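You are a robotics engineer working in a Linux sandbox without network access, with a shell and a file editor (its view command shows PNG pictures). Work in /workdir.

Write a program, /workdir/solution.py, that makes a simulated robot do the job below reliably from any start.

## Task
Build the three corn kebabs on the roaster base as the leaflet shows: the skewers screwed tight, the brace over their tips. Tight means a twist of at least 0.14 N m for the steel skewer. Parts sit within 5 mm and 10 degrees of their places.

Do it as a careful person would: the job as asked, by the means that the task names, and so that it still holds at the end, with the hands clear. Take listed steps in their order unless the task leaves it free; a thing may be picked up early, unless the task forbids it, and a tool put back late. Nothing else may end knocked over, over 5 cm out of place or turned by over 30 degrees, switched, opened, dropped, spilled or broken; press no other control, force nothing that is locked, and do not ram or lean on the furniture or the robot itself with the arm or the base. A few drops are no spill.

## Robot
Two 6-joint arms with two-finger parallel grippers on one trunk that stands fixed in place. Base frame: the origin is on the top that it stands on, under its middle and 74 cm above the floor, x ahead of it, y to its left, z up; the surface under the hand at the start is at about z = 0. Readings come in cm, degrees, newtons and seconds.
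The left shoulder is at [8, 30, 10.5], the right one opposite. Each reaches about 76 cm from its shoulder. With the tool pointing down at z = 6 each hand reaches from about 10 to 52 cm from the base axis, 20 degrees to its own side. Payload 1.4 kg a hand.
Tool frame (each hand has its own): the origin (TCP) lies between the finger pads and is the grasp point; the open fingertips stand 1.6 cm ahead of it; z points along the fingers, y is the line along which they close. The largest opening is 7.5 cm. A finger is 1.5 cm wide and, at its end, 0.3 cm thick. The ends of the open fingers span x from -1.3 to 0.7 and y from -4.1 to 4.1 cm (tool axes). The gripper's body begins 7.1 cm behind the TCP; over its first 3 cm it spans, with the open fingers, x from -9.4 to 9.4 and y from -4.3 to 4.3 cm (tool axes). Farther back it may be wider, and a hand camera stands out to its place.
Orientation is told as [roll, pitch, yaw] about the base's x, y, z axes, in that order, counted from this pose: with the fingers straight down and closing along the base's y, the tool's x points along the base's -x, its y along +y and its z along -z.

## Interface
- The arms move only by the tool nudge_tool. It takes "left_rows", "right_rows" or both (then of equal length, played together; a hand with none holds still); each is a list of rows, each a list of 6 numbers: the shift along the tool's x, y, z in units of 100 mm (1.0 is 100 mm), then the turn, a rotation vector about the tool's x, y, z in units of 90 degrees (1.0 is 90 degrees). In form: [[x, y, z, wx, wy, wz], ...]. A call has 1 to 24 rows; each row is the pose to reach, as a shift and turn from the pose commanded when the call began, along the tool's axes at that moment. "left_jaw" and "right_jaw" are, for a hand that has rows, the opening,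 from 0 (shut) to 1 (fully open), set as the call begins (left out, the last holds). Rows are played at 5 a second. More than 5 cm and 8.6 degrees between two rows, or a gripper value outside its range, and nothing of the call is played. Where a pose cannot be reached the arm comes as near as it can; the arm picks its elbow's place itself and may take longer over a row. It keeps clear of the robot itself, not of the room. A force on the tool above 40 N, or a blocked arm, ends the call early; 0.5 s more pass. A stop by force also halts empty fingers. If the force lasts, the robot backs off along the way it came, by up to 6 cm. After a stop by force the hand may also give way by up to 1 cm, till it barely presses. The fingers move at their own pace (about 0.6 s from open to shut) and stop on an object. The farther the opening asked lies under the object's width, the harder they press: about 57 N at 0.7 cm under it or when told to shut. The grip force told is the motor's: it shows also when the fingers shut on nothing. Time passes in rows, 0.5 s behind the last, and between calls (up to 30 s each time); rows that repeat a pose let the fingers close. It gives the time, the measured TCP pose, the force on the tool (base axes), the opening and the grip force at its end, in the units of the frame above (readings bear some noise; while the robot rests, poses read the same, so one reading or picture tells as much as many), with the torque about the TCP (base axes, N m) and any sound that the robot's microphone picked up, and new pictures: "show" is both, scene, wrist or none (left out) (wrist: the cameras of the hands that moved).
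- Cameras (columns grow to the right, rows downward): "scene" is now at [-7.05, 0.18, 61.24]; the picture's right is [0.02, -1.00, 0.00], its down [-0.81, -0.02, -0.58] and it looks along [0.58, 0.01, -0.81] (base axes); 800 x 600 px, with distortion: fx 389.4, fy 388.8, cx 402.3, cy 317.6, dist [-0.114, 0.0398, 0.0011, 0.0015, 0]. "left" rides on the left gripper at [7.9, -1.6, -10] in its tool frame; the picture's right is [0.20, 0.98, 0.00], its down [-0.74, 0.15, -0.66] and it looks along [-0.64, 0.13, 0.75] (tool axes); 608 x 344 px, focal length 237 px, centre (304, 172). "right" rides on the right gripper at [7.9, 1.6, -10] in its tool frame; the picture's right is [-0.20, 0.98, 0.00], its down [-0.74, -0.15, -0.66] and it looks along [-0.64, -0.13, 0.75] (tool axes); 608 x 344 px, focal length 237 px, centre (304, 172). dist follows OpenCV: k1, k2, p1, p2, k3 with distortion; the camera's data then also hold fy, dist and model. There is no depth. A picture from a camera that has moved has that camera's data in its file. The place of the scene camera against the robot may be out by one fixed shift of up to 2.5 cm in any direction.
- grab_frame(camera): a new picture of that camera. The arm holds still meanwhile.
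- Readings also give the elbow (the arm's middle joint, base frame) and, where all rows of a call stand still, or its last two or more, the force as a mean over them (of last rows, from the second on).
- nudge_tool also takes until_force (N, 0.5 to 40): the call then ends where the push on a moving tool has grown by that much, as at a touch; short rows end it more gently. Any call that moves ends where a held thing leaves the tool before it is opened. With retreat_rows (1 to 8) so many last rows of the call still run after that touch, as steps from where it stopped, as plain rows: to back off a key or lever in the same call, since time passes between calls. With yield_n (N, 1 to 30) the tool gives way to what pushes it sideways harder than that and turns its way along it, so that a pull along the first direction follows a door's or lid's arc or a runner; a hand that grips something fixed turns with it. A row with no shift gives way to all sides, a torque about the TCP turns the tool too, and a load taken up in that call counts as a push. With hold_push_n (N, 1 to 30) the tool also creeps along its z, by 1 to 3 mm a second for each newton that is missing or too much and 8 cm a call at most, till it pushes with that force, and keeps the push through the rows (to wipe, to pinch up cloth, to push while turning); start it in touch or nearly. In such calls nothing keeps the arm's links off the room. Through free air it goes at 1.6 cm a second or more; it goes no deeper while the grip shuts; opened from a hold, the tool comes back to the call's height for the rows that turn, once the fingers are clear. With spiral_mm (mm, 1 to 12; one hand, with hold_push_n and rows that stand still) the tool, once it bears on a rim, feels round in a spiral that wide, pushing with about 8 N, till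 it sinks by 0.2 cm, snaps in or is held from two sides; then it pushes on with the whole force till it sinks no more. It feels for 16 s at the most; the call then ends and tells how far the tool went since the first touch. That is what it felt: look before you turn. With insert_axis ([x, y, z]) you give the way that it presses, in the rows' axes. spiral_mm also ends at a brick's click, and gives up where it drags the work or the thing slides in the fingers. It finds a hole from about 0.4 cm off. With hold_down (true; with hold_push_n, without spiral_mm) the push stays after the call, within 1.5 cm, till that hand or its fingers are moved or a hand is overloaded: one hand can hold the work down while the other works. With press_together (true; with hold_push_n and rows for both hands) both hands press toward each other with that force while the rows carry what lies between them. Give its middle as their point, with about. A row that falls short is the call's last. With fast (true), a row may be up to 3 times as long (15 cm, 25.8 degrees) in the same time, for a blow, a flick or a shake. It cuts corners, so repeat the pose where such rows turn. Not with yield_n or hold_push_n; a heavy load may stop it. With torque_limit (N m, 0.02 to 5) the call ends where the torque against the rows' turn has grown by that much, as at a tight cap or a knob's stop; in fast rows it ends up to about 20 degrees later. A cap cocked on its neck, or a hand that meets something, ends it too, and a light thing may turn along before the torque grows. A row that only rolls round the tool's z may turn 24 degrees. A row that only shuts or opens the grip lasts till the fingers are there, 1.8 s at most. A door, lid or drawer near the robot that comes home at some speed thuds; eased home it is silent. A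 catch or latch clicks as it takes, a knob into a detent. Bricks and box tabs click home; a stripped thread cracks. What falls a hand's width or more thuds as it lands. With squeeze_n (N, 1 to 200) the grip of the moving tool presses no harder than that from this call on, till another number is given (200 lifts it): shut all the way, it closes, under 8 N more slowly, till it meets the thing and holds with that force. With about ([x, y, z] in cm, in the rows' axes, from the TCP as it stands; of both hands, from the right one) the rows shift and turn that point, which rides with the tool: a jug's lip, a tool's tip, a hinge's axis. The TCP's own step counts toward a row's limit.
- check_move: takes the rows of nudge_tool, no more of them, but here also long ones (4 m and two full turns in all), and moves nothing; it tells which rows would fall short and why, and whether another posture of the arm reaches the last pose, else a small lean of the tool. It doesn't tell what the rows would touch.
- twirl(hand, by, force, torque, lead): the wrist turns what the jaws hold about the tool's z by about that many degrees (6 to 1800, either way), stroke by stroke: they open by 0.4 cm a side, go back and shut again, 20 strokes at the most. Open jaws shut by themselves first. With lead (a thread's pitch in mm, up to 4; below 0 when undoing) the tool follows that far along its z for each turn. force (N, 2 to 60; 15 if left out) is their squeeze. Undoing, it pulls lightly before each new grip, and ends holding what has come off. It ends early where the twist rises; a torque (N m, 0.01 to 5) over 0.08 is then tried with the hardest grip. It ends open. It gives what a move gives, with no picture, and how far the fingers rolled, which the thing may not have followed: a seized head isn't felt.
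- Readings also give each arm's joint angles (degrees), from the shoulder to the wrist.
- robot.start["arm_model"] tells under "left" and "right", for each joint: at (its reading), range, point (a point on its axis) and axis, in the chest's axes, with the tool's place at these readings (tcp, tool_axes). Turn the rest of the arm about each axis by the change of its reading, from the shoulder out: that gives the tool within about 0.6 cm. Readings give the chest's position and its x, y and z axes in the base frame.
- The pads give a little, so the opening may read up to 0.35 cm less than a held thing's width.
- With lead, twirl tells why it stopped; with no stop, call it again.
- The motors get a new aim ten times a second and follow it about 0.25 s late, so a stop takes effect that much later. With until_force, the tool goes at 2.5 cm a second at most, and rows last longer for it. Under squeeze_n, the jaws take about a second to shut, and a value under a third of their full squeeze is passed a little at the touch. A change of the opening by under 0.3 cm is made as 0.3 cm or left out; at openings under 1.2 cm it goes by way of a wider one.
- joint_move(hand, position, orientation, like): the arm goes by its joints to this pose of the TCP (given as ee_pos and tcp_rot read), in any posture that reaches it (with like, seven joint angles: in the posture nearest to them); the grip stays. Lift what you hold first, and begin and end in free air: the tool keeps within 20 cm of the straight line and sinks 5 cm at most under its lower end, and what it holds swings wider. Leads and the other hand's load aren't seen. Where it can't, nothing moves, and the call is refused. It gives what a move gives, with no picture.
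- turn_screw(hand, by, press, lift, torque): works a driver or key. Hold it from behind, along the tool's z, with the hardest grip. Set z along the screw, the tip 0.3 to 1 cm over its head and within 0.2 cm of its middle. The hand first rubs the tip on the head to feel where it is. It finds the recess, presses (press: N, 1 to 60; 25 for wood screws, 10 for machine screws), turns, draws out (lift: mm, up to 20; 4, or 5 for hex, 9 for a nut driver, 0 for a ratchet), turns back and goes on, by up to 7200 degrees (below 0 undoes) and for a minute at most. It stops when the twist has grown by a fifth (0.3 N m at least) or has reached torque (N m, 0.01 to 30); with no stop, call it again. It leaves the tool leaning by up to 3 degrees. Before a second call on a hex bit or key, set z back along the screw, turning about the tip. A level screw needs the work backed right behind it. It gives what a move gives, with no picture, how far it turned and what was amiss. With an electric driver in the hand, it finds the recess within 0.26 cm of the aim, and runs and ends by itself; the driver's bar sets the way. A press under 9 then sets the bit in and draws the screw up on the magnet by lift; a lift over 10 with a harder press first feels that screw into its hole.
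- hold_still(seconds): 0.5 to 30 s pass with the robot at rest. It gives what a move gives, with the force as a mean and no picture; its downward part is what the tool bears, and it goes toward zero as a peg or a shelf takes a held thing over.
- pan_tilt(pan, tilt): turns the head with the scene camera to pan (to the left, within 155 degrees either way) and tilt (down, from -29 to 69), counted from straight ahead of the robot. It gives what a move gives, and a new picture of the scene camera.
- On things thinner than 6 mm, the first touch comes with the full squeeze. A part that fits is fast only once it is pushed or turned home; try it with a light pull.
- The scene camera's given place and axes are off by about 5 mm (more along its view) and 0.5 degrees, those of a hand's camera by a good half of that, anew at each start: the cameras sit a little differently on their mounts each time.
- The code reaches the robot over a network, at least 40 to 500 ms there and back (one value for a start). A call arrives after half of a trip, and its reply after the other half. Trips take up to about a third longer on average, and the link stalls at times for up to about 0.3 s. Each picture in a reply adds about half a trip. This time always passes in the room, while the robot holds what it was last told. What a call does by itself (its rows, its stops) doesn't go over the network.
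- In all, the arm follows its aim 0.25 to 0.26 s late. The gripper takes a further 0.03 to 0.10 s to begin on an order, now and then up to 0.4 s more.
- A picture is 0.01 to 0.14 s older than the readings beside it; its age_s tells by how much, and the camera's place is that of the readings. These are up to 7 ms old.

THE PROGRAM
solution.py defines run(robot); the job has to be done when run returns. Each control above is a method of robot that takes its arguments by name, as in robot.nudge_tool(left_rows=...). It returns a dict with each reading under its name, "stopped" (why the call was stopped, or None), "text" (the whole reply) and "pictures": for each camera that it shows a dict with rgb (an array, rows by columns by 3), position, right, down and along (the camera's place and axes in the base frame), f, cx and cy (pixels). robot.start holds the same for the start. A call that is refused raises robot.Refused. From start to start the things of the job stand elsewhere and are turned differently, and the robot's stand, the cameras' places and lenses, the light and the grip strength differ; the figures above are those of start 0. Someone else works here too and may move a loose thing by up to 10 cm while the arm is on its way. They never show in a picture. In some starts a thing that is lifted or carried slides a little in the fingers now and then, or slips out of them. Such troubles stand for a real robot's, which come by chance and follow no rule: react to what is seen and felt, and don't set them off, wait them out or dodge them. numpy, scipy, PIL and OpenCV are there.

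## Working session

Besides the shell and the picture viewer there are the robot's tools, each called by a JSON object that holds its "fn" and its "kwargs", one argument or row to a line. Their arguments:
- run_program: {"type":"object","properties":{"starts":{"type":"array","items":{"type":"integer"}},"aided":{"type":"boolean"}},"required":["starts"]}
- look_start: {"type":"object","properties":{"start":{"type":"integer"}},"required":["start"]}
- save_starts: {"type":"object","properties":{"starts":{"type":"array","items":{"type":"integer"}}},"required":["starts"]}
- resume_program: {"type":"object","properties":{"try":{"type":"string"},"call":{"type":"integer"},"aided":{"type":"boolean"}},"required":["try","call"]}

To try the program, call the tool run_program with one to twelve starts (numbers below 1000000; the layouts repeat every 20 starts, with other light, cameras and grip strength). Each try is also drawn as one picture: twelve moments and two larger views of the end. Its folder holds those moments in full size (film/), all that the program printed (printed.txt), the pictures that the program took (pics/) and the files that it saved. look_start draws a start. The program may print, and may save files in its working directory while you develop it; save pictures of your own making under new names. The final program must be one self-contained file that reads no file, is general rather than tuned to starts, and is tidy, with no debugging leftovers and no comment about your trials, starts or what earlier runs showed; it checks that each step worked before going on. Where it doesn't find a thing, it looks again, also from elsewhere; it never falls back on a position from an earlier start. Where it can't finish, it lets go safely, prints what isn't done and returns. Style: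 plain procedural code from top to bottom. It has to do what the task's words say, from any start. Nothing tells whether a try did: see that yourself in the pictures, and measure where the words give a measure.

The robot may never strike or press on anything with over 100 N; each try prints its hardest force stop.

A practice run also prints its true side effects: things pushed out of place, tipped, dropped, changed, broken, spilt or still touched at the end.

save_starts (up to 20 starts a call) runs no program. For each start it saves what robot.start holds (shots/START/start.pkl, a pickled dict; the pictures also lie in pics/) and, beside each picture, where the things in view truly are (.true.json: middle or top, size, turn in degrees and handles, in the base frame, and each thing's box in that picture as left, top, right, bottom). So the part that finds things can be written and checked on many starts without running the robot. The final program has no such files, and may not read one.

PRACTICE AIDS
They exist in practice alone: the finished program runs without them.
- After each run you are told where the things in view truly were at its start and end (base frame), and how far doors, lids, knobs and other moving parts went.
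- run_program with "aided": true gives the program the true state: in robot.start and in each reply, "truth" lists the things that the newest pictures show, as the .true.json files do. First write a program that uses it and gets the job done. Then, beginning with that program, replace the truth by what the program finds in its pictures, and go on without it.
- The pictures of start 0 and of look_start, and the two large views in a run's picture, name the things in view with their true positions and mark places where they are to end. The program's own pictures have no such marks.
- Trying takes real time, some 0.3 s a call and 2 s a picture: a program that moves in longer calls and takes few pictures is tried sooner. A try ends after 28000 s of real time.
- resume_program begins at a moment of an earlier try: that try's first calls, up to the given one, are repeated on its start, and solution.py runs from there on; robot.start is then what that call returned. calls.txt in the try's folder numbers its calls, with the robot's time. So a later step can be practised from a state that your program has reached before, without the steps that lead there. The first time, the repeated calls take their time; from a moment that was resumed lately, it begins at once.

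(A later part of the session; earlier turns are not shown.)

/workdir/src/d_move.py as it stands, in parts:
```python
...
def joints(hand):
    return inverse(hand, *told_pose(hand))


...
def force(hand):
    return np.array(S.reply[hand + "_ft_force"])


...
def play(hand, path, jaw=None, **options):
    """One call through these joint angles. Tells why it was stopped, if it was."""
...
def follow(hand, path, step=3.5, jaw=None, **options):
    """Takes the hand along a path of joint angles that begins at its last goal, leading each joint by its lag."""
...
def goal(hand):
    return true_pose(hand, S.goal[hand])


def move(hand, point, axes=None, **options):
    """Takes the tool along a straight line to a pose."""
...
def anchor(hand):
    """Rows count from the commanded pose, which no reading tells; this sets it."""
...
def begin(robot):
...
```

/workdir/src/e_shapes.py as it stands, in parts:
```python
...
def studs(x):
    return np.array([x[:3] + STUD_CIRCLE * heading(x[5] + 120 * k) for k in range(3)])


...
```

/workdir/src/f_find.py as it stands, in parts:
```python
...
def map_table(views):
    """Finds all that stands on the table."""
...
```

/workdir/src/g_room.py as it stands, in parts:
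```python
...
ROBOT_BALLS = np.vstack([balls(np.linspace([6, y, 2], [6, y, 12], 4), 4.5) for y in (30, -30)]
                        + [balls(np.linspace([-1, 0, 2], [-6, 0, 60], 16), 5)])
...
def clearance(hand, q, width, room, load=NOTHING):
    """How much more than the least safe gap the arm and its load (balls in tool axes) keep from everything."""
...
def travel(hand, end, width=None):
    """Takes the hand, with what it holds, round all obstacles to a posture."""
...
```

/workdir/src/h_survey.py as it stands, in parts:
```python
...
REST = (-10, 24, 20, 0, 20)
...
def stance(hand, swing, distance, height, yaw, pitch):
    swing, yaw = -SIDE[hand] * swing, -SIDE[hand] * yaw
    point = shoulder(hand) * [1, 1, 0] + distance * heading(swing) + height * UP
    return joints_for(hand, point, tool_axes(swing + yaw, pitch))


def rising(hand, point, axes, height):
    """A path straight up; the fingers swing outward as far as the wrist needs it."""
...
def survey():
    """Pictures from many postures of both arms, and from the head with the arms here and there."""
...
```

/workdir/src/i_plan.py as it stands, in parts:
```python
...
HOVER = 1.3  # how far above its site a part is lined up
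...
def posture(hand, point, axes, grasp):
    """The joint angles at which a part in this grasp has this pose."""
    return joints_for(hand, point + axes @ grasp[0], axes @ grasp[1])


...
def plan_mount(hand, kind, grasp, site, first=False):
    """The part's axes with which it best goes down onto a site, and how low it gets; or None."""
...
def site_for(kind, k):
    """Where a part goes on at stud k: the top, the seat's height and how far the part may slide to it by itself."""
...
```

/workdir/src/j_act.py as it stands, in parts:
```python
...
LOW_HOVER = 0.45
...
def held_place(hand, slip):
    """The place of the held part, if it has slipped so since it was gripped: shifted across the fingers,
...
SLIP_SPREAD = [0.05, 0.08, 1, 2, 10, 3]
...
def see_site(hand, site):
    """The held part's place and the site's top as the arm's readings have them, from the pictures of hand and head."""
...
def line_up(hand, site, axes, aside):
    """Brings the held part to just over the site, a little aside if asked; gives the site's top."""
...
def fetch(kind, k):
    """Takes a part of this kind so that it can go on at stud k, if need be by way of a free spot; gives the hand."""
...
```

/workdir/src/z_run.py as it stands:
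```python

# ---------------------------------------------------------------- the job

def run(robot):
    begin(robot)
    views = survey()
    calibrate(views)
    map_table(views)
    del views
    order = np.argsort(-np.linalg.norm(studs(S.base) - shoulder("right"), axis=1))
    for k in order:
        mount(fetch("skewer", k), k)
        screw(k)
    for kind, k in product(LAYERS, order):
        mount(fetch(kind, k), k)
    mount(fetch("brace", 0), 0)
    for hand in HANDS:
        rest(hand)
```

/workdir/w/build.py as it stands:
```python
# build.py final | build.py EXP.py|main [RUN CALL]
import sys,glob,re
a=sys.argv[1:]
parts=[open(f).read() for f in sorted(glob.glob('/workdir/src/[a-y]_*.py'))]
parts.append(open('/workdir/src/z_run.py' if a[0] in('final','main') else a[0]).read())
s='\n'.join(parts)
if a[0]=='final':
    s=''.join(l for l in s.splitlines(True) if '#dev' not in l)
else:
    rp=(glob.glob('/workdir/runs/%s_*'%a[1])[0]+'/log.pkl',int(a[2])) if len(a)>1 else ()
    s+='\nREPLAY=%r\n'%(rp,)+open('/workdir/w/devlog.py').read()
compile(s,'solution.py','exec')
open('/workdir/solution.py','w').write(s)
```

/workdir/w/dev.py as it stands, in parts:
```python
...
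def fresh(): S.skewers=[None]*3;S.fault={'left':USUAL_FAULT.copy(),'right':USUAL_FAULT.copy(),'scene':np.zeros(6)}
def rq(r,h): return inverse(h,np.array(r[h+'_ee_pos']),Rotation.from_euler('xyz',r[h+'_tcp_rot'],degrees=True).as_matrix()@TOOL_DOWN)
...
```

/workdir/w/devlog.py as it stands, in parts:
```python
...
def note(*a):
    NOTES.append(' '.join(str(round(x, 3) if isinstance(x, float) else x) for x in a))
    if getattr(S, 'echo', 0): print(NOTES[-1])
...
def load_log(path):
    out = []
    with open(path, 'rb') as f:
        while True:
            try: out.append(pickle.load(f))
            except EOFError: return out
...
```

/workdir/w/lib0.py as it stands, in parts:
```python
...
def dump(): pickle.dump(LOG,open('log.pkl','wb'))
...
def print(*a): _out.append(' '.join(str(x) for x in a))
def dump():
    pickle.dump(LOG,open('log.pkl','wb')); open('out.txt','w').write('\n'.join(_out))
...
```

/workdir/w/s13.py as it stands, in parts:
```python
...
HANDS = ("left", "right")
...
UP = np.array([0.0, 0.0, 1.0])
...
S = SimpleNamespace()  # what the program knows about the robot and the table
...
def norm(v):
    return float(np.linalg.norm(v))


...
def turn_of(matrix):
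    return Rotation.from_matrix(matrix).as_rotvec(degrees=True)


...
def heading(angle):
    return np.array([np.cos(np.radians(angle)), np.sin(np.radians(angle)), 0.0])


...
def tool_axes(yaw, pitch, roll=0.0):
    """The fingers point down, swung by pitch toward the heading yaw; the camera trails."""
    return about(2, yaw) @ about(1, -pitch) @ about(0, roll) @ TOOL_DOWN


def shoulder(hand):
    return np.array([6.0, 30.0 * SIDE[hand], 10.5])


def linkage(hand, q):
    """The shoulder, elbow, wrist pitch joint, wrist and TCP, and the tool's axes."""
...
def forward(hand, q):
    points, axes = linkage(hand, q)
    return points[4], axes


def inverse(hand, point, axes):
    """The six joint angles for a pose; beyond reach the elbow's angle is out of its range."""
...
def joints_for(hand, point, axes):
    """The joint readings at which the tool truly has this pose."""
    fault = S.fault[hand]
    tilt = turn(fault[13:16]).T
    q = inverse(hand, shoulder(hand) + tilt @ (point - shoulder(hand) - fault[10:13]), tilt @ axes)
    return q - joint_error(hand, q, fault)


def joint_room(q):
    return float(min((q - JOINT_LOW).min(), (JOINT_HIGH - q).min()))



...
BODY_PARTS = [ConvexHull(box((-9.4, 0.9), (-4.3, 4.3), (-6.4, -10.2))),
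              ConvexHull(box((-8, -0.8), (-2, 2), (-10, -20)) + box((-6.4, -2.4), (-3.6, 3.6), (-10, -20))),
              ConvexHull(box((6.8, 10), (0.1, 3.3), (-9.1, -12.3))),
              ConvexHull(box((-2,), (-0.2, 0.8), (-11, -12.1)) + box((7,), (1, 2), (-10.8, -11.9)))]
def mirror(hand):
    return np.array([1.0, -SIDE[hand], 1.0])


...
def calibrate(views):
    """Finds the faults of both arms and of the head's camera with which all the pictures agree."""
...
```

View /workdir/w/o.png

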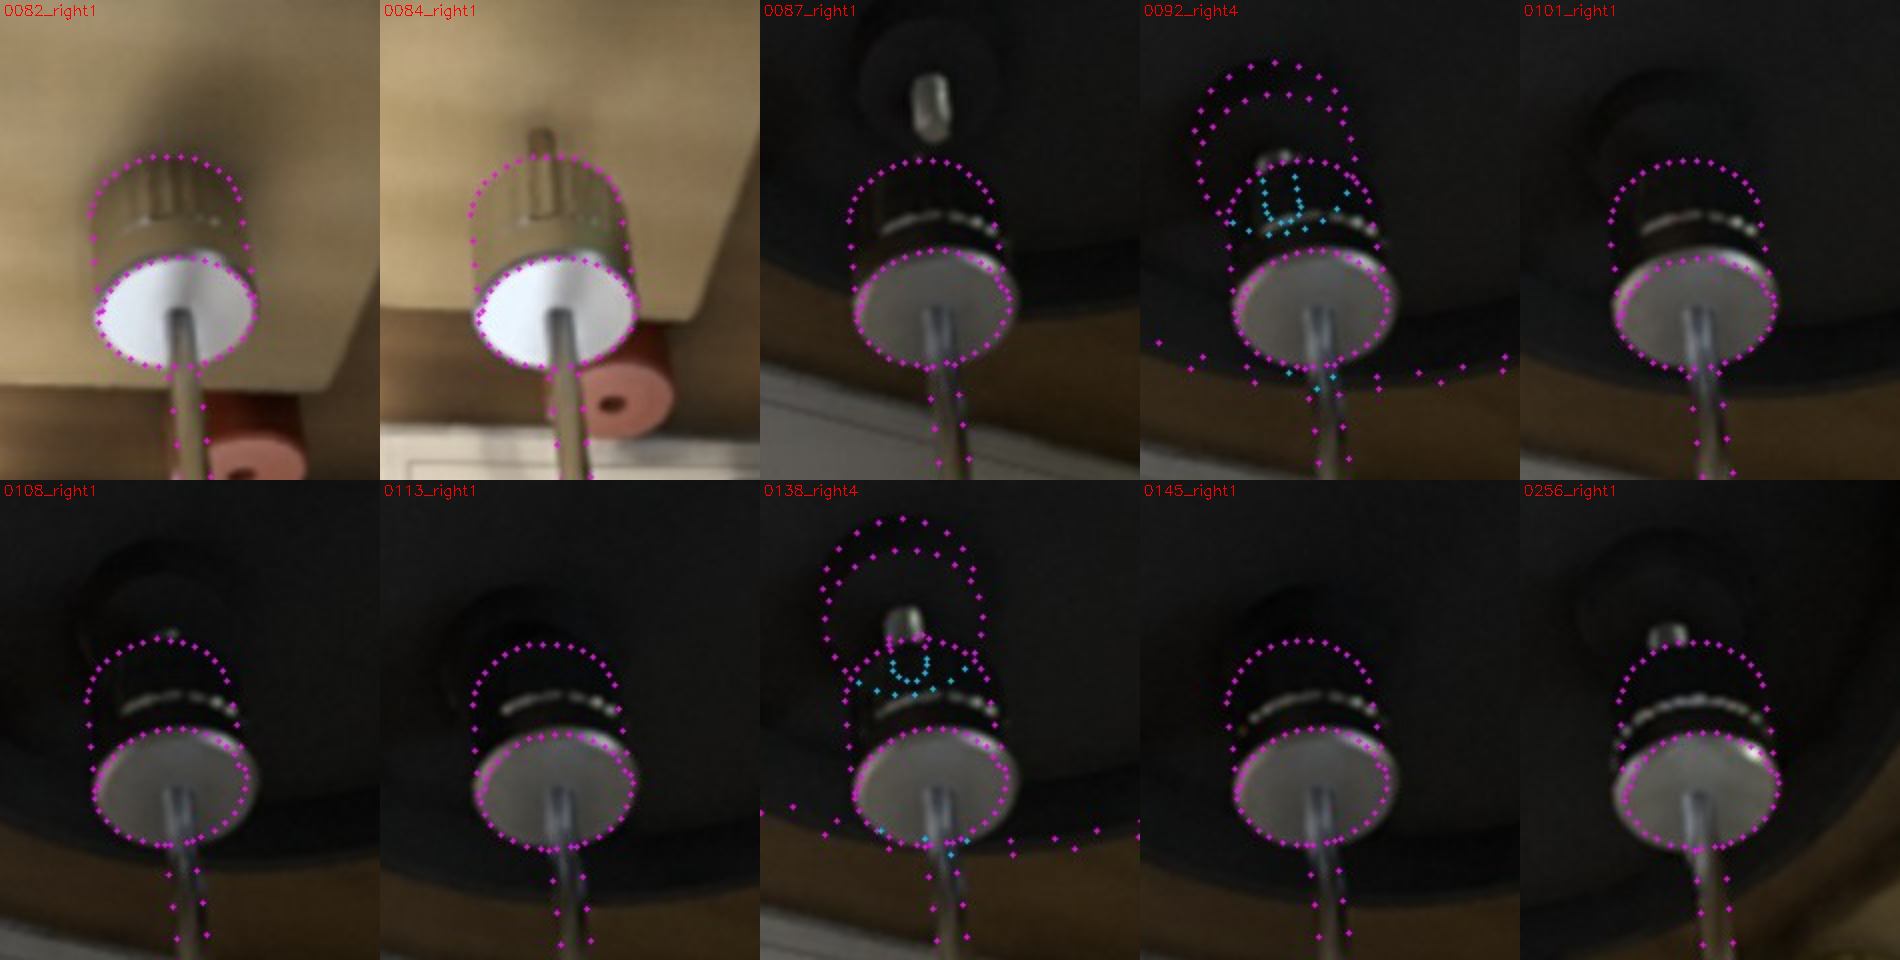

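```bash
cd /workdir; cat > w/t20.py <<'E'
exec(open('/workdir/w/dev.py').read())
L=load_log('/workdir/runs/015_start1/log.pkl');fresh()
for n in (557,559,560):
    r=L[n][2]
    if 'time' not in r: continue
    q=rq(r,'left');print(n,q,r['left_joint angles'],r['left_tcp_rot'])
    k,ax=linkage('left',q);print(k)
    for i,p in enumerate(BODY_PARTS):
        P=k[4]+(p.points*mirror('left'))@ax.T
        d=np.hypot(P[:,0]-6,P[:,1]-30);j=d.argmin();print(i,d[j],P[j])
print(L[559][2]['text'])
for n,e in enumerate(L):
    if e[2].get('truth') and n>500: print([t for t in e[2]['truth'] if 'skewer' in t['name']][:2]);break
E
python3 w/t20.py; sed -n 1,5p runs/015_start1/calls.txt | cut -c1-200
```

```text
557 [-10.63 -36.89 141.74  71.74 -29.84 -85.24] [10.6, -36.8, 0.0, 141.7, 71.7, 60.2, -85.3] [1.2, -30.0, -97.1]
[[ 7.97 29.63 10.5 ]
 [-7.61 32.55 31.62]
 [17.18 27.9  31.14]
 [17.61 27.82 23.75]
 [17.4  23.31  7.15]]
0 7.650658794439575 [13.64 29.66 15.45]
1 8.161920620678583 [13.96 28.19 27.6 ]
2 10.078887989382375 [15.22 34.06 11.57]
3 11.124473803029497 [16.89 27.72 18.61]
559 [-10.56 -36.62 143.39  69.8  -29.95 -85.37] [10.6, -36.6, 0.0, 143.4, 69.8, 60.1, -85.4] [1.3, -30.1, -97.2]
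[[ 7.97 29.63 10.5 ]
 [-7.52 32.52 31.69]
 [17.25 27.9  30.37]
 [17.68 27.82 22.98]
 [17.49 23.28  6.39]]
0 7.735967375647104 [13.73 29.65 14.68]
1 8.225619191632264 [14.03 28.2  26.83]
2 10.156884103214669 [15.32 34.05 10.79]
3 11.203503650329191 [16.97 27.71 17.84]
560 [-10.53 -36.6  143.58  69.71 -29.96 -85.46] [10.6, -36.6, 0.0, 143.6, 69.7, 60.1, -85.4] [1.2, -30.1, -97.2]
[[ 7.97 29.63 10.5 ]
 [-7.51 32.51 31.7 ]
 [17.25 27.91 30.28]
 [17.67 27.83 22.89]
 [17.45 23.29  6.3 ]]
0 7.713452418615595 [13.71 29.66 14.59]
1 8.218676342878851 [14.02 28.21 26.74]
2 10.139306776005682 [15.29 34.06 10.7 ]
3 11.183244783134962 [16.95 27.72 17.75]
time: 1037.3
left_ee_pos: [17.49, 23.28, 6.39]
left_tcp_rot: [1.3, -30.1, -97.2]
left_ft_force: [0.5, -1.0, 0.9]
left_wrist_torque: [-0.02, 0.05, 0.03]
left_width: 6.29
left_gripper_force: 0.1
left_joint angles: [10.6, -36.6, 0.0, 143.4, 69.8, 60.1, -85.4]
left_elbow: [-7.51, 32.49, 31.72]
left hand out of reach, approached as far as the arm can: row 2 (row 2: the arm would meet the robot's body; short by 0.9 cm and 0.0 degrees)
right_ee_pos: [29.84, -34.02, 20.01]
right_tcp_rot: [2.0, -19.4, -10.4]
right_ft_force: [0.2, -0.5, -0.1]
right_wrist_torque: [0.01, 0.0, -0.01]
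right_width: 1.71
right_gripper_force: 0.0
right_joint angles: [-11.0, -12.3, 0.0, 97.9, 75.0, 87.8, -0.6]
right_elbow: [2.52, -29.29, 36.29]
left joints allow a turn about the tool's z of: [0.0, -30.0]
chest position: [-0.01, 0.01, 10.51]
chest axes: [[1.0, 0.0, 0.0], [0.0, 1.0, 0.0], [0.0, 0.0, 1.0]]
head pan, tilt: [11.9, 54.4]
[{'name': 'skewer brace', 'centre': [51.3, 40.4, 3.2], 'size': [11.0, 9.9, 4.0], 'yaw': -76.0, 'tilt': 0, 'foot_top_z': [1.2, 5.2]}, {'name': 'steel skewer', 'centre': [41.3, 7.4, 8.0], 'size': [2.6, 2.6, 13.5], 'yaw': -66.0, 'tilt': 0, 'foot_top_z': [1.2, 14.7]}]
1 2.0 s nudge_tool
2 3.9 s nudge_tool
3 5.1 s joint_move
4 7.0 s nudge_tool
5 9.0 s nudge_tool
```

View /workdir/runs/015_start1/film.png

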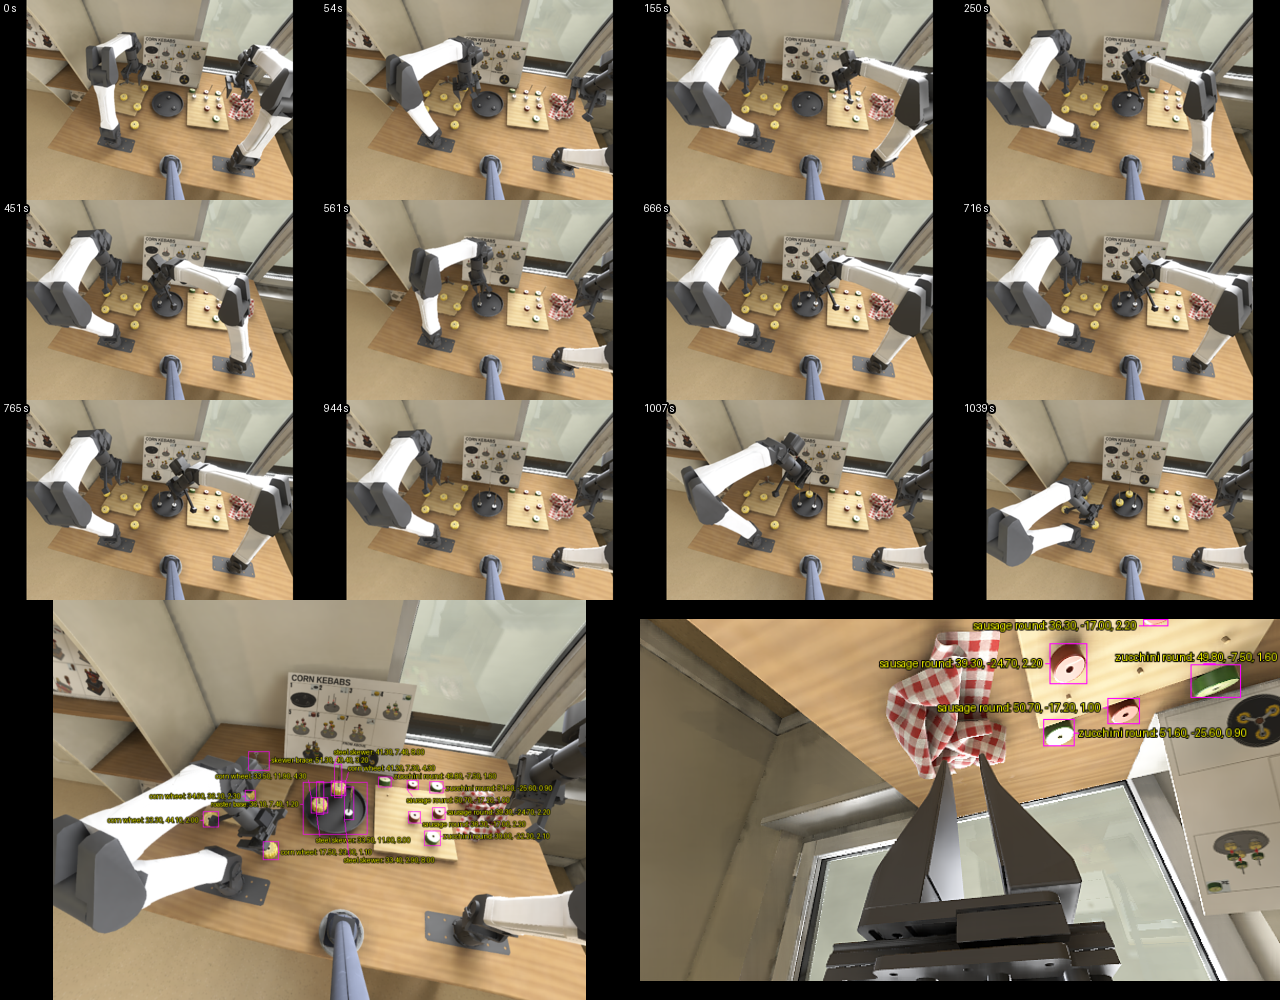

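```bash
cd /workdir; cat > w/e16.py <<'E'

def grasp_height(kind, pitch, old=grasp_height):
    return 4.3 if kind == 'skewer' else old(kind, pitch)

def selfcheck():
    out = []
    for hand in HANDS:
        follow(hand, rising(hand, *goal(hand), 20), step=2.5)
        follow(hand, [stance(hand, *REST)])
        anchor(hand)
    rng = np.random.default_rng(1)
    hand = 'left'
    point, axes = forward(hand, S.command[hand])
    while len(out) < 700:
        p = shoulder(hand) * [1, 1, 0] + rng.uniform(8, 26) * heading(rng.uniform(-80, 50)) + rng.uniform(1, 14) * UP
        a = tool_axes(rng.uniform(-180, 180), rng.uniform(0, 65))
        q = inverse(hand, p, a)
        if joint_room(q) < 2: continue
        c = clearance(hand, q, 6, ROBOT_BALLS[:8])
        if not -1 < c < 4.5 and rng.random() < 0.9: continue
        path = [forward(hand, x) for x in np.linspace(S.command[hand], q, 5)[1:]]
        rows = [np.r_[axes.T @ (p - point) / 10, turn_of(axes.T @ a) / 90].tolist() for p, a in path]
        try: r = S.robot.robot.check_move(left_rows=rows)
        except S.robot.Refused as e: r = {'text': 'refused ' + str(e)}
        out.append((q, c, r['text']))
    pickle.dump(out, open('self.pkl', 'wb'))

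def run(robot):
    global SLIP_SPREAD
    begin(robot)
    if os.getcwd().endswith('start1'): return selfcheck()
    views = survey()
    calibrate(views)
    map_table(views)
    del views
    order = np.argsort(-np.linalg.norm(studs(S.base) - shoulder("right"), axis=1))
    k = order[0]
    hand = fetch("skewer", k)
    part = S.held[hand]
    site = site_for(part.kind, k)
    plan = plan_mount(hand, part.kind, part.grasp, site)
    hovers = [posture(hand, site.top + height * UP, plan.axes, part.grasp) for height in (3, 2.2, HOVER)]
    travel(hand, next(q for q in hovers if joint_room(q) > 2))
    trials = [(0, 0, 'own'), (0, 0, 'built'), (0.25, 0, 'own'), (0.25, 0, 'built'), (0.25, 120, 'own'), (0.25, 120, 'built'), (0.35, 240, 'own'), (0.35, 240, 'built'), (0.2, 300, 'own'), (0.2, 60, 'own')]
    for r, a, method in trials:
        note('TRIAL', r, a, method, 'n', S.robot.n)
        top, axes = line_up(hand, site, plan.axes, r * heading(a))
        up = goal(hand)
        def report(s):
            note('  ==', s, held_place(hand, part.slip)[:3] - top, force(hand))
        move(hand, goal(hand)[0] - (LOW_HOVER + (0.8 if method == 'own' else 0.1)) * UP, step=0.4)
        report('down')
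        if method == 'own':
            p0, a0 = goal(hand)
            for r0, r1 in ((0.05, 0.25), (0.25, 0.4), (0.4, 0.5)):
                turns = 2
                path = [joints_for(hand, p0 + (r0 + (r1 - r0) * t) * heading(360 * turns * t), a0) for t in np.linspace(0, 1, 33)]
                follow(hand, path, step=0.22)
                report('spiral %.2f' % r1)
                if held_place(hand, part.slip)[2] - top[2] < -0.5: break
            move(hand, p0, step=0.3)
        else:
            down = forward(hand, S.command[hand])[1].T @ -UP
            play(hand, [S.command[hand]] * 2, hold_push_n=5, spiral_mm=5, insert_axis=down.tolist())
            S.command[hand] = S.goal[hand] = joints(hand)
        report('end')
        x, top2 = see_site(hand, site)
        move(hand, goal(hand)[0] + 2.2 * UP, step=0.8)
        anchor(hand)
E
python3 w/build.py w/e16.py
```

```text
(no output)
```

{"fn": "run_program", "kwargs": {
  "starts": [0,1,2,5],
  "aided": true
}}

```text
start 0: the program ran to its end; ended at 636 s after 430 calls; force stops 0; side effects: kebab skewer0 is still touched; picture: runs/016_start0/film.png
truly, at the start (base frame, cm): roaster base middle [32.3, -0.3, 1.2], turned -91.0 degrees; corn wheel middle [17.2, 22.6, 1.1], turned -91.0 degrees; corn wheel middle [23.6, 39.6, 1.8], turned 86.0 degrees; corn wheel middle [33.3, 38.7, 2.0], turned 150.0 degrees; zucchini round middle [24.8, -19.4, 2.1], turned -102.0 degrees; zucchini round middle [44.3, -19.9, 1.5], turned 102.0 degrees; zucchini round middle [44.0, -29.1, 1.7], turned -16.0 degrees; sausage round middle [38.4, -13.2, 1.7], turned -8.0 degrees; sausage round middle [30.4, -26.6, 2.2], turned -87.0 degrees; sausage round middle [12.9, -19.8, 1.0], turned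 -147.0 degrees; corn wheel middle [15.4, 30.6, 1.1], turned -167.0 degrees; corn wheel middle [30.7, 25.7, 2.3], turned -90.0 degrees; corn wheel middle [21.6, 14.8, 2.3], turned -99.0 degrees; skewer brace middle [45.9, 28.9, 3.2], turned -77.0 degrees; steel skewer middle [38.1, -18.4, 8.0], turned -87.0 degrees; steel skewer middle [38.4, -26.2, 8.0], turned -87.0 degrees
truly, at the end (base frame, cm): roaster base middle [31.1, -1.3, 1.2], turned -100.0 degrees; corn wheel middle [17.2, 22.6, 1.1], turned -91.0 degrees; corn wheel middle [23.6, 39.6, 1.8], turned 86.0 degrees; corn wheel middle [33.3, 38.7, 2.0], turned 150.0 degrees; zucchini round middle [24.8, -19.4, 2.1], turned -102.0 degrees; sausage round middle [38.4, -13.2, 1.7], turned -8.0 degrees; sausage round middle [30.4, -26.6, 2.2], turned -87.0 degrees; sausage round middle [12.9, -19.8, 1.0], turned -147.0 degrees; corn wheel middle [15.4, 30.6, 1.1], turned -167.0 degrees; corn wheel middle [30.7, 25.7, 2.3], turned -90.0 degrees; corn wheel middle [21.6, 14.8, 2.3], turned -99.0 degrees; skewer brace middle [45.9, 28.9, 3.2], turned -77.0 degrees; steel skewer middle [36.7, -0.8, 9.9], turned -71.0 degrees; steel skewer middle [38.4, -26.2, 8.0], turned -87.0 degrees; steel skewer middle [38.8, -34.0, 8.0], turned -87.0 degrees; kebab leaflet middle [58.5, -1.0, 13.3], turned -90.0 degrees

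start 1: the program ran to its end; ended at 297 s after 706 calls; force stops 0; side effects: none; picture: runs/016_start1/film.png
truly, at the start (base frame, cm): roaster base middle [36.1, 7.4, 1.2], turned -91.0 degrees; corn wheel middle [45.2, 24.8, 2.3], turned 151.0 degrees; corn wheel middle [17.5, 23.0, 1.1], turned -175.0 degrees; zucchini round middle [51.6, -25.6, 0.9], turned 180.0 degrees; zucchini round middle [49.8, -7.5, 1.6], turned 133.0 degrees; zucchini round middle [30.0, -22.2, 2.1], turned -148.0 degrees; sausage round middle [50.7, -17.2, 1.0], turned 122.0 degrees; sausage round middle [36.4, -17.0, 2.2], turned -87.0 degrees; sausage round middle [39.4, -24.7, 2.2], turned 49.0 degrees; corn wheel middle [35.6, 49.4, 1.9], turned 68.0 degrees; corn wheel middle [34.6, 36.2, 2.3], turned -93.0 degrees; corn wheel middle [29.1, 25.0, 2.3], turned -161.0 degrees; skewer brace middle [51.3, 40.4, 3.2], turned -76.0 degrees; steel skewer middle [43.9, -8.8, 8.0], turned -87.0 degrees; steel skewer middle [44.3, -16.6, 8.0], turned -87.0 degrees; steel skewer middle [44.7, -24.4, 8.0], turned -87.0 degrees
truly, at the end (base frame, cm): roaster base middle [36.1, 7.4, 1.2], turned -91.0 degrees; corn wheel middle [23.3, 44.1, 2.0], turned -180.0 degrees; corn wheel middle [45.2, 24.8, 2.3], turned 151.0 degrees; corn wheel middle [17.5, 23.0, 1.1], turned -175.0 degrees; zucchini round middle [51.6, -25.6, 0.9], turned 180.0 degrees; zucchini round middle [49.8, -7.5, 1.6], turned 133.0 degrees; zucchini round middle [30.0, -22.2, 2.1], turned -148.0 degrees; sausage round middle [50.7, -17.2, 1.0], turned 122.0 degrees; sausage round middle [36.4, -17.0, 2.2], turned -87.0 degrees; sausage round middle [39.4, -24.7, 2.2], turned 49.0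 degrees; corn wheel middle [35.6, 49.4, 1.9], turned 68.0 degrees; corn wheel middle [34.6, 36.2, 2.3], turned -93.0 degrees; corn wheel middle [29.1, 25.0, 2.3], turned -161.0 degrees; skewer brace middle [51.3, 40.4, 3.2], turned -76.0 degrees; steel skewer middle [43.9, -8.8, 8.0], turned -87.0 degrees; steel skewer middle [44.3, -16.6, 8.0], turned -87.0 degrees

start 2: the program ran to its end; ended at 505 s after 375 calls; force stops 0; side effects: kebab skewer0 is still touched; picture: runs/016_start2/film.png
truly, at the start (base frame, cm): roaster base middle [39.3, 4.6, 1.2], turned -92.0 degrees; corn wheel middle [18.8, 31.5, 1.1], turned 161.0 degrees; corn wheel middle [35.6, 46.9, 1.1], turned 13.0 degrees; corn wheel middle [17.7, 19.3, 1.1], turned -112.0 degrees; zucchini round middle [38.2, -9.8, 2.1], turned 18.0 degrees; zucchini round middle [19.7, -12.0, 0.9], turned 35.0 degrees; zucchini round middle [24.9, -34.8, 1.6], turned -162.0 degrees; sausage round middle [50.4, -11.2, 1.0], turned -174.0 degrees; sausage round middle [36.0, -21.5, 2.2], turned -90.0 degrees; sausage round middle [20.0, -20.3, 1.0], turned 18.0 degrees; corn wheel middle [44.0, 20.1, 2.3], turned -167.0 degrees; corn wheel middle [34.4, 30.0, 2.3], turned -90.0 degrees; corn wheel middle [30.2, 37.3, 2.3], turned 168.0 degrees; skewer brace middle [47.9, 36.6, 3.2], turned -16.0 degrees; steel skewer middle [44.0, -13.7, 8.0], turned -90.0 degrees; steel skewer middle [44.0, -21.5, 8.0], turned -90.0 degrees
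truly, at the end (base frame, cm): roaster base middle [38.6, 4.0, 1.2], turned -96.0 degrees; corn wheel middle [18.8, 31.5, 1.1], turned 161.0 degrees; corn wheel middle [35.6, 46.9, 1.1], turned 13.0 degrees; corn wheel middle [17.7, 19.3, 1.1], turned -112.0 degrees; zucchini round middle [38.2, -9.8, 2.1], turned 18.0 degrees; zucchini round middle [19.7, -12.0, 0.9], turned 35.0 degrees; zucchini round middle [24.9, -34.8, 1.6], turned -162.0 degrees; sausage round middle [36.0, -21.5, 2.2], turned -90.0 degrees; sausage round middle [20.0, -20.3, 1.0], turned 18.0 degrees; corn wheel middle [44.0, 20.1, 2.3], turned -167.0 degrees; corn wheel middle [34.4, 30.0, 2.3], turned -90.0 degrees; corn wheel middle [30.2, 37.3, 2.3], turned 168.0 degrees; skewer brace middle [47.9, 36.6, 3.2], turned -16.0 degrees; steel skewer middle [44.2, 4.2, 9.4], turned -65.0 degrees; steel skewer middle [44.0, -21.5, 8.0], turned -90.0 degrees; steel skewer middle [44.0, -29.3, 8.0], turned -90.0 degrees

start 5: the program ran to its end; ended at 556 s after 422 calls; force stops 0; side effects: kebab skewer0 is still touched; picture: runs/016_start5/film.png
truly, at the start (base frame, cm): roaster base middle [40.0, -0.5, 1.2], turned -98.0 degrees; corn wheel middle [23.2, 36.4, 2.0], turned 20.0 degrees; corn wheel middle [34.8, 42.5, 1.1], turned -62.0 degrees; corn wheel middle [19.3, 19.7, 1.1], turned 117.0 degrees; zucchini round middle [30.9, -25.2, 2.1], turned -96.0 degrees; zucchini round middle [18.2, -23.7, 0.9], turned 158.0 degrees; zucchini round middle [50.0, -20.3, 1.6], turned 86.0 degrees; sausage round middle [36.0, -26.5, 2.2], turned -90.0 degrees; sausage round middle [49.6, -36.3, 1.7], turned -117.0 degrees; corn wheel middle [23.4, 29.6, 2.1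], turned -10.0 degrees; corn wheel middle [35.1, 27.4, 2.3], turned -88.0 degrees; corn wheel middle [42.9, 21.9, 2.3], turned 120.0 degrees; skewer brace middle [47.0, 40.0, 3.2], turned -14.0 degrees; steel skewer middle [44.0, -18.7, 8.0], turned -90.0 degrees; steel skewer middle [44.0, -26.5, 8.0], turned -90.0 degrees; steel skewer middle [44.0, -34.3, 8.0], turned -90.0 degrees
truly, at the end (base frame, cm): roaster base middle [39.4, -1.0, 1.2], turned -101.0 degrees; corn wheel middle [23.2, 36.4, 2.0], turned 20.0 degrees; corn wheel middle [34.8, 42.5, 1.1], turned -62.0 degrees; corn wheel middle [19.3, 19.7, 1.1], turned 117.0 degrees; zucchini round middle [30.9, -25.2, 2.1], turned -96.0 degrees; zucchini round middle [18.2, -23.7, 0.9], turned 158.0 degrees; zucchini round middle [50.0, -20.3, 1.6], turned 86.0 degrees; sausage round middle [36.0, -26.5, 2.2], turned -90.0 degrees; sausage round middle [49.6, -36.3, 1.7], turned -117.0 degrees; corn wheel middle [23.4, 29.6, 2.1], turned -10.0 degrees; corn wheel middle [35.1, 27.4, 2.3], turned -88.0 degrees; corn wheel middle [42.9, 21.9, 2.3], turned 120.0 degrees; skewer brace middle [47.0, 40.0, 3.2], turned -14.0 degrees; steel skewer middle [45.2, -1.3, 10.0], turned -69.0 degrees; steel skewer middle [44.0, -26.5, 8.0], turned -90.0 degrees; steel skewer middle [44.0, -34.3, 8.0], turned -90.0 degrees
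```

```bash
cd /workdir; for k in 0 2 5; do echo "=== $k"; grep -E "TRIAL|==|#|take|width" runs/016_start$k/out.txt | cut -c1-330 | sed -e 's/nudge_tool//' | head -64; done
```

```text
=== 0
take skewer right [ 38.1  -18.39   1.22   0.18  -0.21   0.  ] n 71
    width 0.4
TRIAL 0 0 own n 85
  == down [ 0.35  0.14 -0.92] [1.2 0.1 0.7]
  == spiral 0.25 [ 0.4   0.04 -0.87] [-1.3 -1.5 -0.8]
  == end [ 0.32  0.1  -0.86] [ 2.7  1.5 -1.1]
TRIAL 0 0 built n 121
  == down [-0.05 -0.02 -0.1 ] [0.7 0.6 2.5]
  #161 t273  r [37.35, -0.73, 8.23] F[0.5, -3.2, 5.8] T[0.33, 0.05, -0.04] w0.40 g57  the right tool went since the first touch: [-0.01, 0.03, -0.03]
  == end [ 0.86  0.59 -0.89] [ 0.5 -3.2  5.8]
TRIAL 0.25 0 own n 165
  == down [ 0.34  0.04 -1.02] [-0.1  1.  -0.5]
  == spiral 0.25 [ 0.35  0.04 -1.07] [-0.6  0.4 -2. ]
  == end [ 0.19  0.18 -1.04] [ 3.1  3.  -0.1]
TRIAL 0.25 0 built n 202
  == down [ 0.01 -0.36 -0.41] [0.5 0.4 1.2]
  #211 t348  r [37.07, 0.38, 7.56] F[-0.5, -0.2, -1.1] T[0.01, 0.03, -0.03] w0.40 g57 stopped in row 2 (right hand): it sank and bears again, or is held from two sides; the commanded pose is now the measured one the right tool went since the first touch: [-0.33, 1.04, -0.54]
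  == end [ 0.72  1.47 -1.9 ] [-0.5 -0.2 -1.1]
TRIAL 0.25 120 own n 215
  == down [-0.35 -0.02 -1.19] [-1.6 -1.1 -0.3]
  == spiral 0.25 [-0.08  0.1  -1.18] [-0.9 -0.4 -1.8]
  == end [-0.21  0.17 -1.16] [0.4 0.2 0.9]
TRIAL 0.25 120 built n 255
  == down [-0.51 -0.14 -0.52] [-0.7  0.6 -0.4]
  #270 t425  r [36.92, 0.16, 7.55] F[-0.6, 0.2, -0.8] T[0.02, -0.02, -0.01] w0.40 g57 stopped in row 2 (right hand): it sank and bears again, or is held from two sides; the commanded pose is now the measured one the right tool went since the first touch: [-0.04, 0.45, -0.57]
  == end [ 0.15  1.1  -1.65] [-0.6  0.2 -0.8]
TRIAL 0.35 240 own n 274
  == down [-0.13 -0.17 -0.44] [0.6 1.  4.7]
  == spiral 0.25 [ 0.11 -0.07 -0.44] [-0.6 -1.2  0.7]
  == spiral 0.40 [-0.25  0.11 -1.03] [-0.8 -0.8 -1.6]
  == end [-0.56  0.22 -1.08] [-0.9 -0.5 -2.1]
TRIAL 0.35 240 built n 317
  == down [-0.27 -0.4  -0.08] [-0.5 -0.3  0.4]
  #347 t533  r [36.63, 0.1, 7.58] F[-0.1, 0.0, 0.0] T[0.0, -0.04, 0.02] w0.40 g58 stopped in row 2 (right hand): it sank and bears again, or is held from two sides; the commanded pose is now the measured one the right tool went since the first touch: [-0.26, 0.83, -0.53]
  == end [ 0.05  1.21 -1.58] [-0.1  0.   0. ]
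TRIAL 0.2 300 own n 351
  == down [-0.   -0.23 -1.09] [-0.1  0.5  1.9]
  == spiral 0.25 [ 0.04 -0.24 -1.1 ] [-1.9 -1.2 -1. ]
  == end [-0.07 -0.19 -1.09] [ 2.   1.3 -0.8]
TRIAL 0.2 60 own n 389
  == down [-0.17 -0.17 -1.26] [ 0.  -1.2  0.4]
  == spiral 0.25 [ 0.05 -0.07 -1.25] [-1.  -0.2 -0.6]
  == end [-0.09  0.01 -1.23] [ 0.3  0.5 -0.1]
=== 2
take skewer right [ 43.99 -13.74   1.24   0.2   -0.09   0.  ] n 71
    width 0.37
TRIAL 0 0 own n 85
  == down [ 0.3   0.07 -0.37] [ 0.1  0.7 -0.3]
  == spiral 0.25 [ 0.4  -0.02 -0.8 ] [-1.6 -0.3  0. ]
  == end [ 0.33  0.06 -0.78] [0.8 0.8 1. ]
TRIAL 0 0 built n 108
  == down [-0.35 -0.29 -0.6 ] [-1.8 -2.4 -0.2]
  #144 t217  r [44.09, 3.59, 6.35] F[2.6, 2.8, 4.1] T[-0.12, 0.01, -0.03] w0.41 g54  the right tool went since the first touch: [0.05, 0.03, -0.13]
  == end [ 0.7   0.33 -1.51] [2.6 2.8 4.1]
TRIAL 0.25 0 own n 148
  == down [0.58 0.12 0.14] [ 0.1 -0.2  2.3]
  == spiral 0.25 [0.71 0.18 0.13] [-1.2 -1.5  1.1]
  == spiral 0.40 [0.89 0.28 0.15] [-0.9 -1.3  1.7]
  == spiral 0.50 [0.87 0.32 0.12] [-1.8 -0.5  0.2]
  == end [0.76 0.4  0.15] [1.2 1.  1.1]
TRIAL 0.25 0 built n 168
  == down [-0.05 -0.17 -0.52] [-0.8  0.3 -0.2]
  #204 t298  r [43.65, 3.67, 6.25] F[-1.9, -4.8, 5.3] T[0.26, -0.08, -0.05] w0.41 g54  the right tool went since the first touch: [0.03, 0.08, -0.12]
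  == end [ 0.43  0.43 -0.96] [-1.9 -4.8  5.3]
TRIAL 0.25 120 own n 208
  == down [ 0.03  0.46 -0.05] [-0.7 -0.6  2.1]
  == spiral 0.25 [ 0.08  0.6  -0.96] [-1.2 -0.4 -0.4]
  == end [ 0.03  0.63 -0.94] [ 1.8  1.8 -0.4]
TRIAL 0.25 120 built n 240
  == down [-0.22  0.26  0.06] [1.8 0.8 0.4]
  #249 t357  r [43.51, 3.99, 6.25] F[4.2, -0.2, 6.2] T[-0.53, 0.6, 0.38] w0.41 g54  the right tool went since the first touch: [-0.16, -0.47, 0.19]
  == end [ 0.18  0.59 -0.84] [ 4.2 -0.2  6.2]
TRIAL 0.35 240 own n 253
  == down [ 0.15 -0.06  0.02] [-0.7  0.7  1.7]
  == spiral 0.25 [0.38 0.32 0.06] [-2.1 -1.3  1. ]
  == spiral 0.40 [0.31 0.5  0.02] [-0.4 -0.5 -0.2]
  == spiral 0.50 [-0.47  0.66 -0.78] [-1.5 -1.6 -1.5]
  == end [-0.52  0.67 -0.78] [ 1.8  2.4 -0.9]
TRIAL 0.35 240 built n 285
  == down [-0.38 -0.29  0.04] [-0.6 -0.1  1. ]
  #322 t443  r [43.67, 4.15, 6.25] F[0.1, 0.4, -0.8] T[0.02, -0.05, -0.02] w0.41 g54 stopped in row 2 (right hand): it sank and bears again, or is held from two sides; the commanded pose is now the measured one the right tool went since the first touch: [-0.3, 0.62, -1.06]
  == end [ 0.17  0.8  -0.89] [ 0.1  0.4 -0.8]
TRIAL 0.2 300 own n 326
  == down [0.52 0.04 0.03] [-0.6  0.3  2.3]
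  == spiral 0.25 [ 0.84  0.16 -0.03] [-1.1 -0.7 -0.2]
  == spiral 0.40 [ 0.85  0.21 -0.46] [-0.9 -0.2 -0.6]
  == spiral 0.50 [ 0.91  0.05 -0.71] [ 0.3 -0.4 -1.7]
  == end [ 0.81  0.15 -0.69] [ 3.4  2.2 -1.9]
TRIAL 0.2 60 own n 347
  == down [ 0.6   0.31 -0.68] [-0.3  1.5  0.1]
  == spiral 0.25 [ 0.65  0.27 -0.79] [-0.4 -0.6 -0.6]
  == end [ 0.52  0.4  -0.75] [ 3.   1.2 -1.7]
=== 5
take skewer right [ 43.96 -18.69   1.21   0.31  -0.24   0.  ] n 71
    width 0.4
TRIAL 0 0 own n 85
  == down [ 0.18  0.07 -0.77] [ 0.5  0.3 -0.5]
  == spiral 0.25 [-0.01 -0.14 -0.95] [-5.7 -2.  -0.8]
  == end [-0.02 -0.14 -0.91] [1.9 1.7 0.2]
TRIAL 0 0 built n 114
  == down [-0.51 -0.24 -0.44] [-0.2  0.7  0.4]
  #151 t226  r [44.94, -1.43, 6.58] F[1.0, 1.0, 0.6] T[0.01, 0.02, -0.01] w0.40 g60 stopped in row 2 (right hand): it sank and bears again, or is held from two sides; the commanded pose is now the measured one the right tool went since the first touch: [0.25, 0.39, -1.1]
  == end [ 0.44  0.37 -1.6 ] [1.  1.  0.6]
TRIAL 0.25 0 own n 155
  == down [ 0.14 -0.22 -0.68] [0.5 0.7 1.9]
  == spiral 0.25 [ 0.47 -0.12 -1.14] [-0.9 -0.7 -1.9]
  == end [ 0.4  -0.05 -1.16] [ 2.4  1.5 -0.2]
TRIAL 0.25 0 built n 195
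  == down [-0.23 -0.22 -0.33] [ 0.5  0.3 -0.3]
  #215 t295  r [44.88, -1.4, 6.56] F[0.3, -0.3, 0.4] T[-0.01, 0.0, -0.05] w0.40 g60 stopped in row 2 (right hand): it sank and bears again, or is held from two sides; the commanded pose is now the measured one the right tool went since the first touch: [0.13, 0.16, -1.09]
  == end [ 0.27  0.22 -1.68] [ 0.3 -0.3  0.4]
TRIAL 0.25 120 own n 219
  == down [-0.27  0.1  -0.54] [-0.6  0.3  1.4]
  == spiral 0.25 [ 0.08  0.19 -0.96] [-2.9 -0.8 -1.7]
  == end [-0.01  0.31 -0.98] [ 3.3  3.1 -0.1]
TRIAL 0.25 120 built n 247
  == down [-0.51 -0.09 -0.48] [-0.4 -1.4 -0.4]
  #276 t366  r [44.9, -0.82, 5.97] F[1.2, 0.6, -1.1] T[0.04, -0.03, -0.03] w0.40 g60 stopped in row 2 (right hand): it sank and bears again, or is held from two sides; the commanded pose is now the measured one the right tool went since the first touch: [0.24, 0.58, -0.62]
  == end [ 0.62  1.09 -2.17] [ 1.2  0.6 -1.1]
TRIAL 0.35 240 own n 280
  == down [-0.29 -0.34 -0.69] [-0.6  0.2  2.9]
  == spiral 0.25 [-0.02 -0.31 -0.67] [-1.  -1.3  0.7]
  == end [-0.05 -0.23 -0.61] [ 0.   0.7 -0.6]
TRIAL 0.35 240 built n 317
  == down [-0.52 -0.55 -0.46] [-0.5  0.1 -0.8]
  #349 t459  r [43.94, -2.19, 7.46] F[-0.6, -2.2, 5.0] T[-0.07, -0.09, -0.01] w0.40 g60  the right tool went since the first touch: [-0.21, -0.34, -0.03]
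  == end [-0.03 -0.3  -0.75] [-0.6 -2.2  5. ]
TRIAL 0.2 300 own n 353
  == down [ 0.37  0.04 -0.12] [0.5 0.8 4.3]
  == spiral 0.25 [ 0.51  0.06 -0.12] [-1.2 -0.2  1. ]
  == spiral 0.40 [ 0.57  0.13 -0.16] [-2.4 -1.2 -0.7]
  == spiral 0.50 [ 0.57  0.13 -0.17] [-2.  -1.9  1. ]
  == end [ 0.48  0.22 -0.12] [1.8 0.8 0.9]
TRIAL 0.2 60 own n 379
  == down [ 0.33  0.32 -0.17] [0.9 0.7 3.9]
  == spiral 0.25 [ 0.49  0.34 -0.18] [-2.7 -0.8  1.2]
  == spiral 0.40 [ 0.62  0.35 -0.16] [-2.  -0.5  0.5]
  == spiral 0.50 [ 0.6   0.44 -0.19] [-0.8 -0.3  1.4]
  == end [ 0.52  0.53 -0.13] [2.3 1.3 2.7]
```

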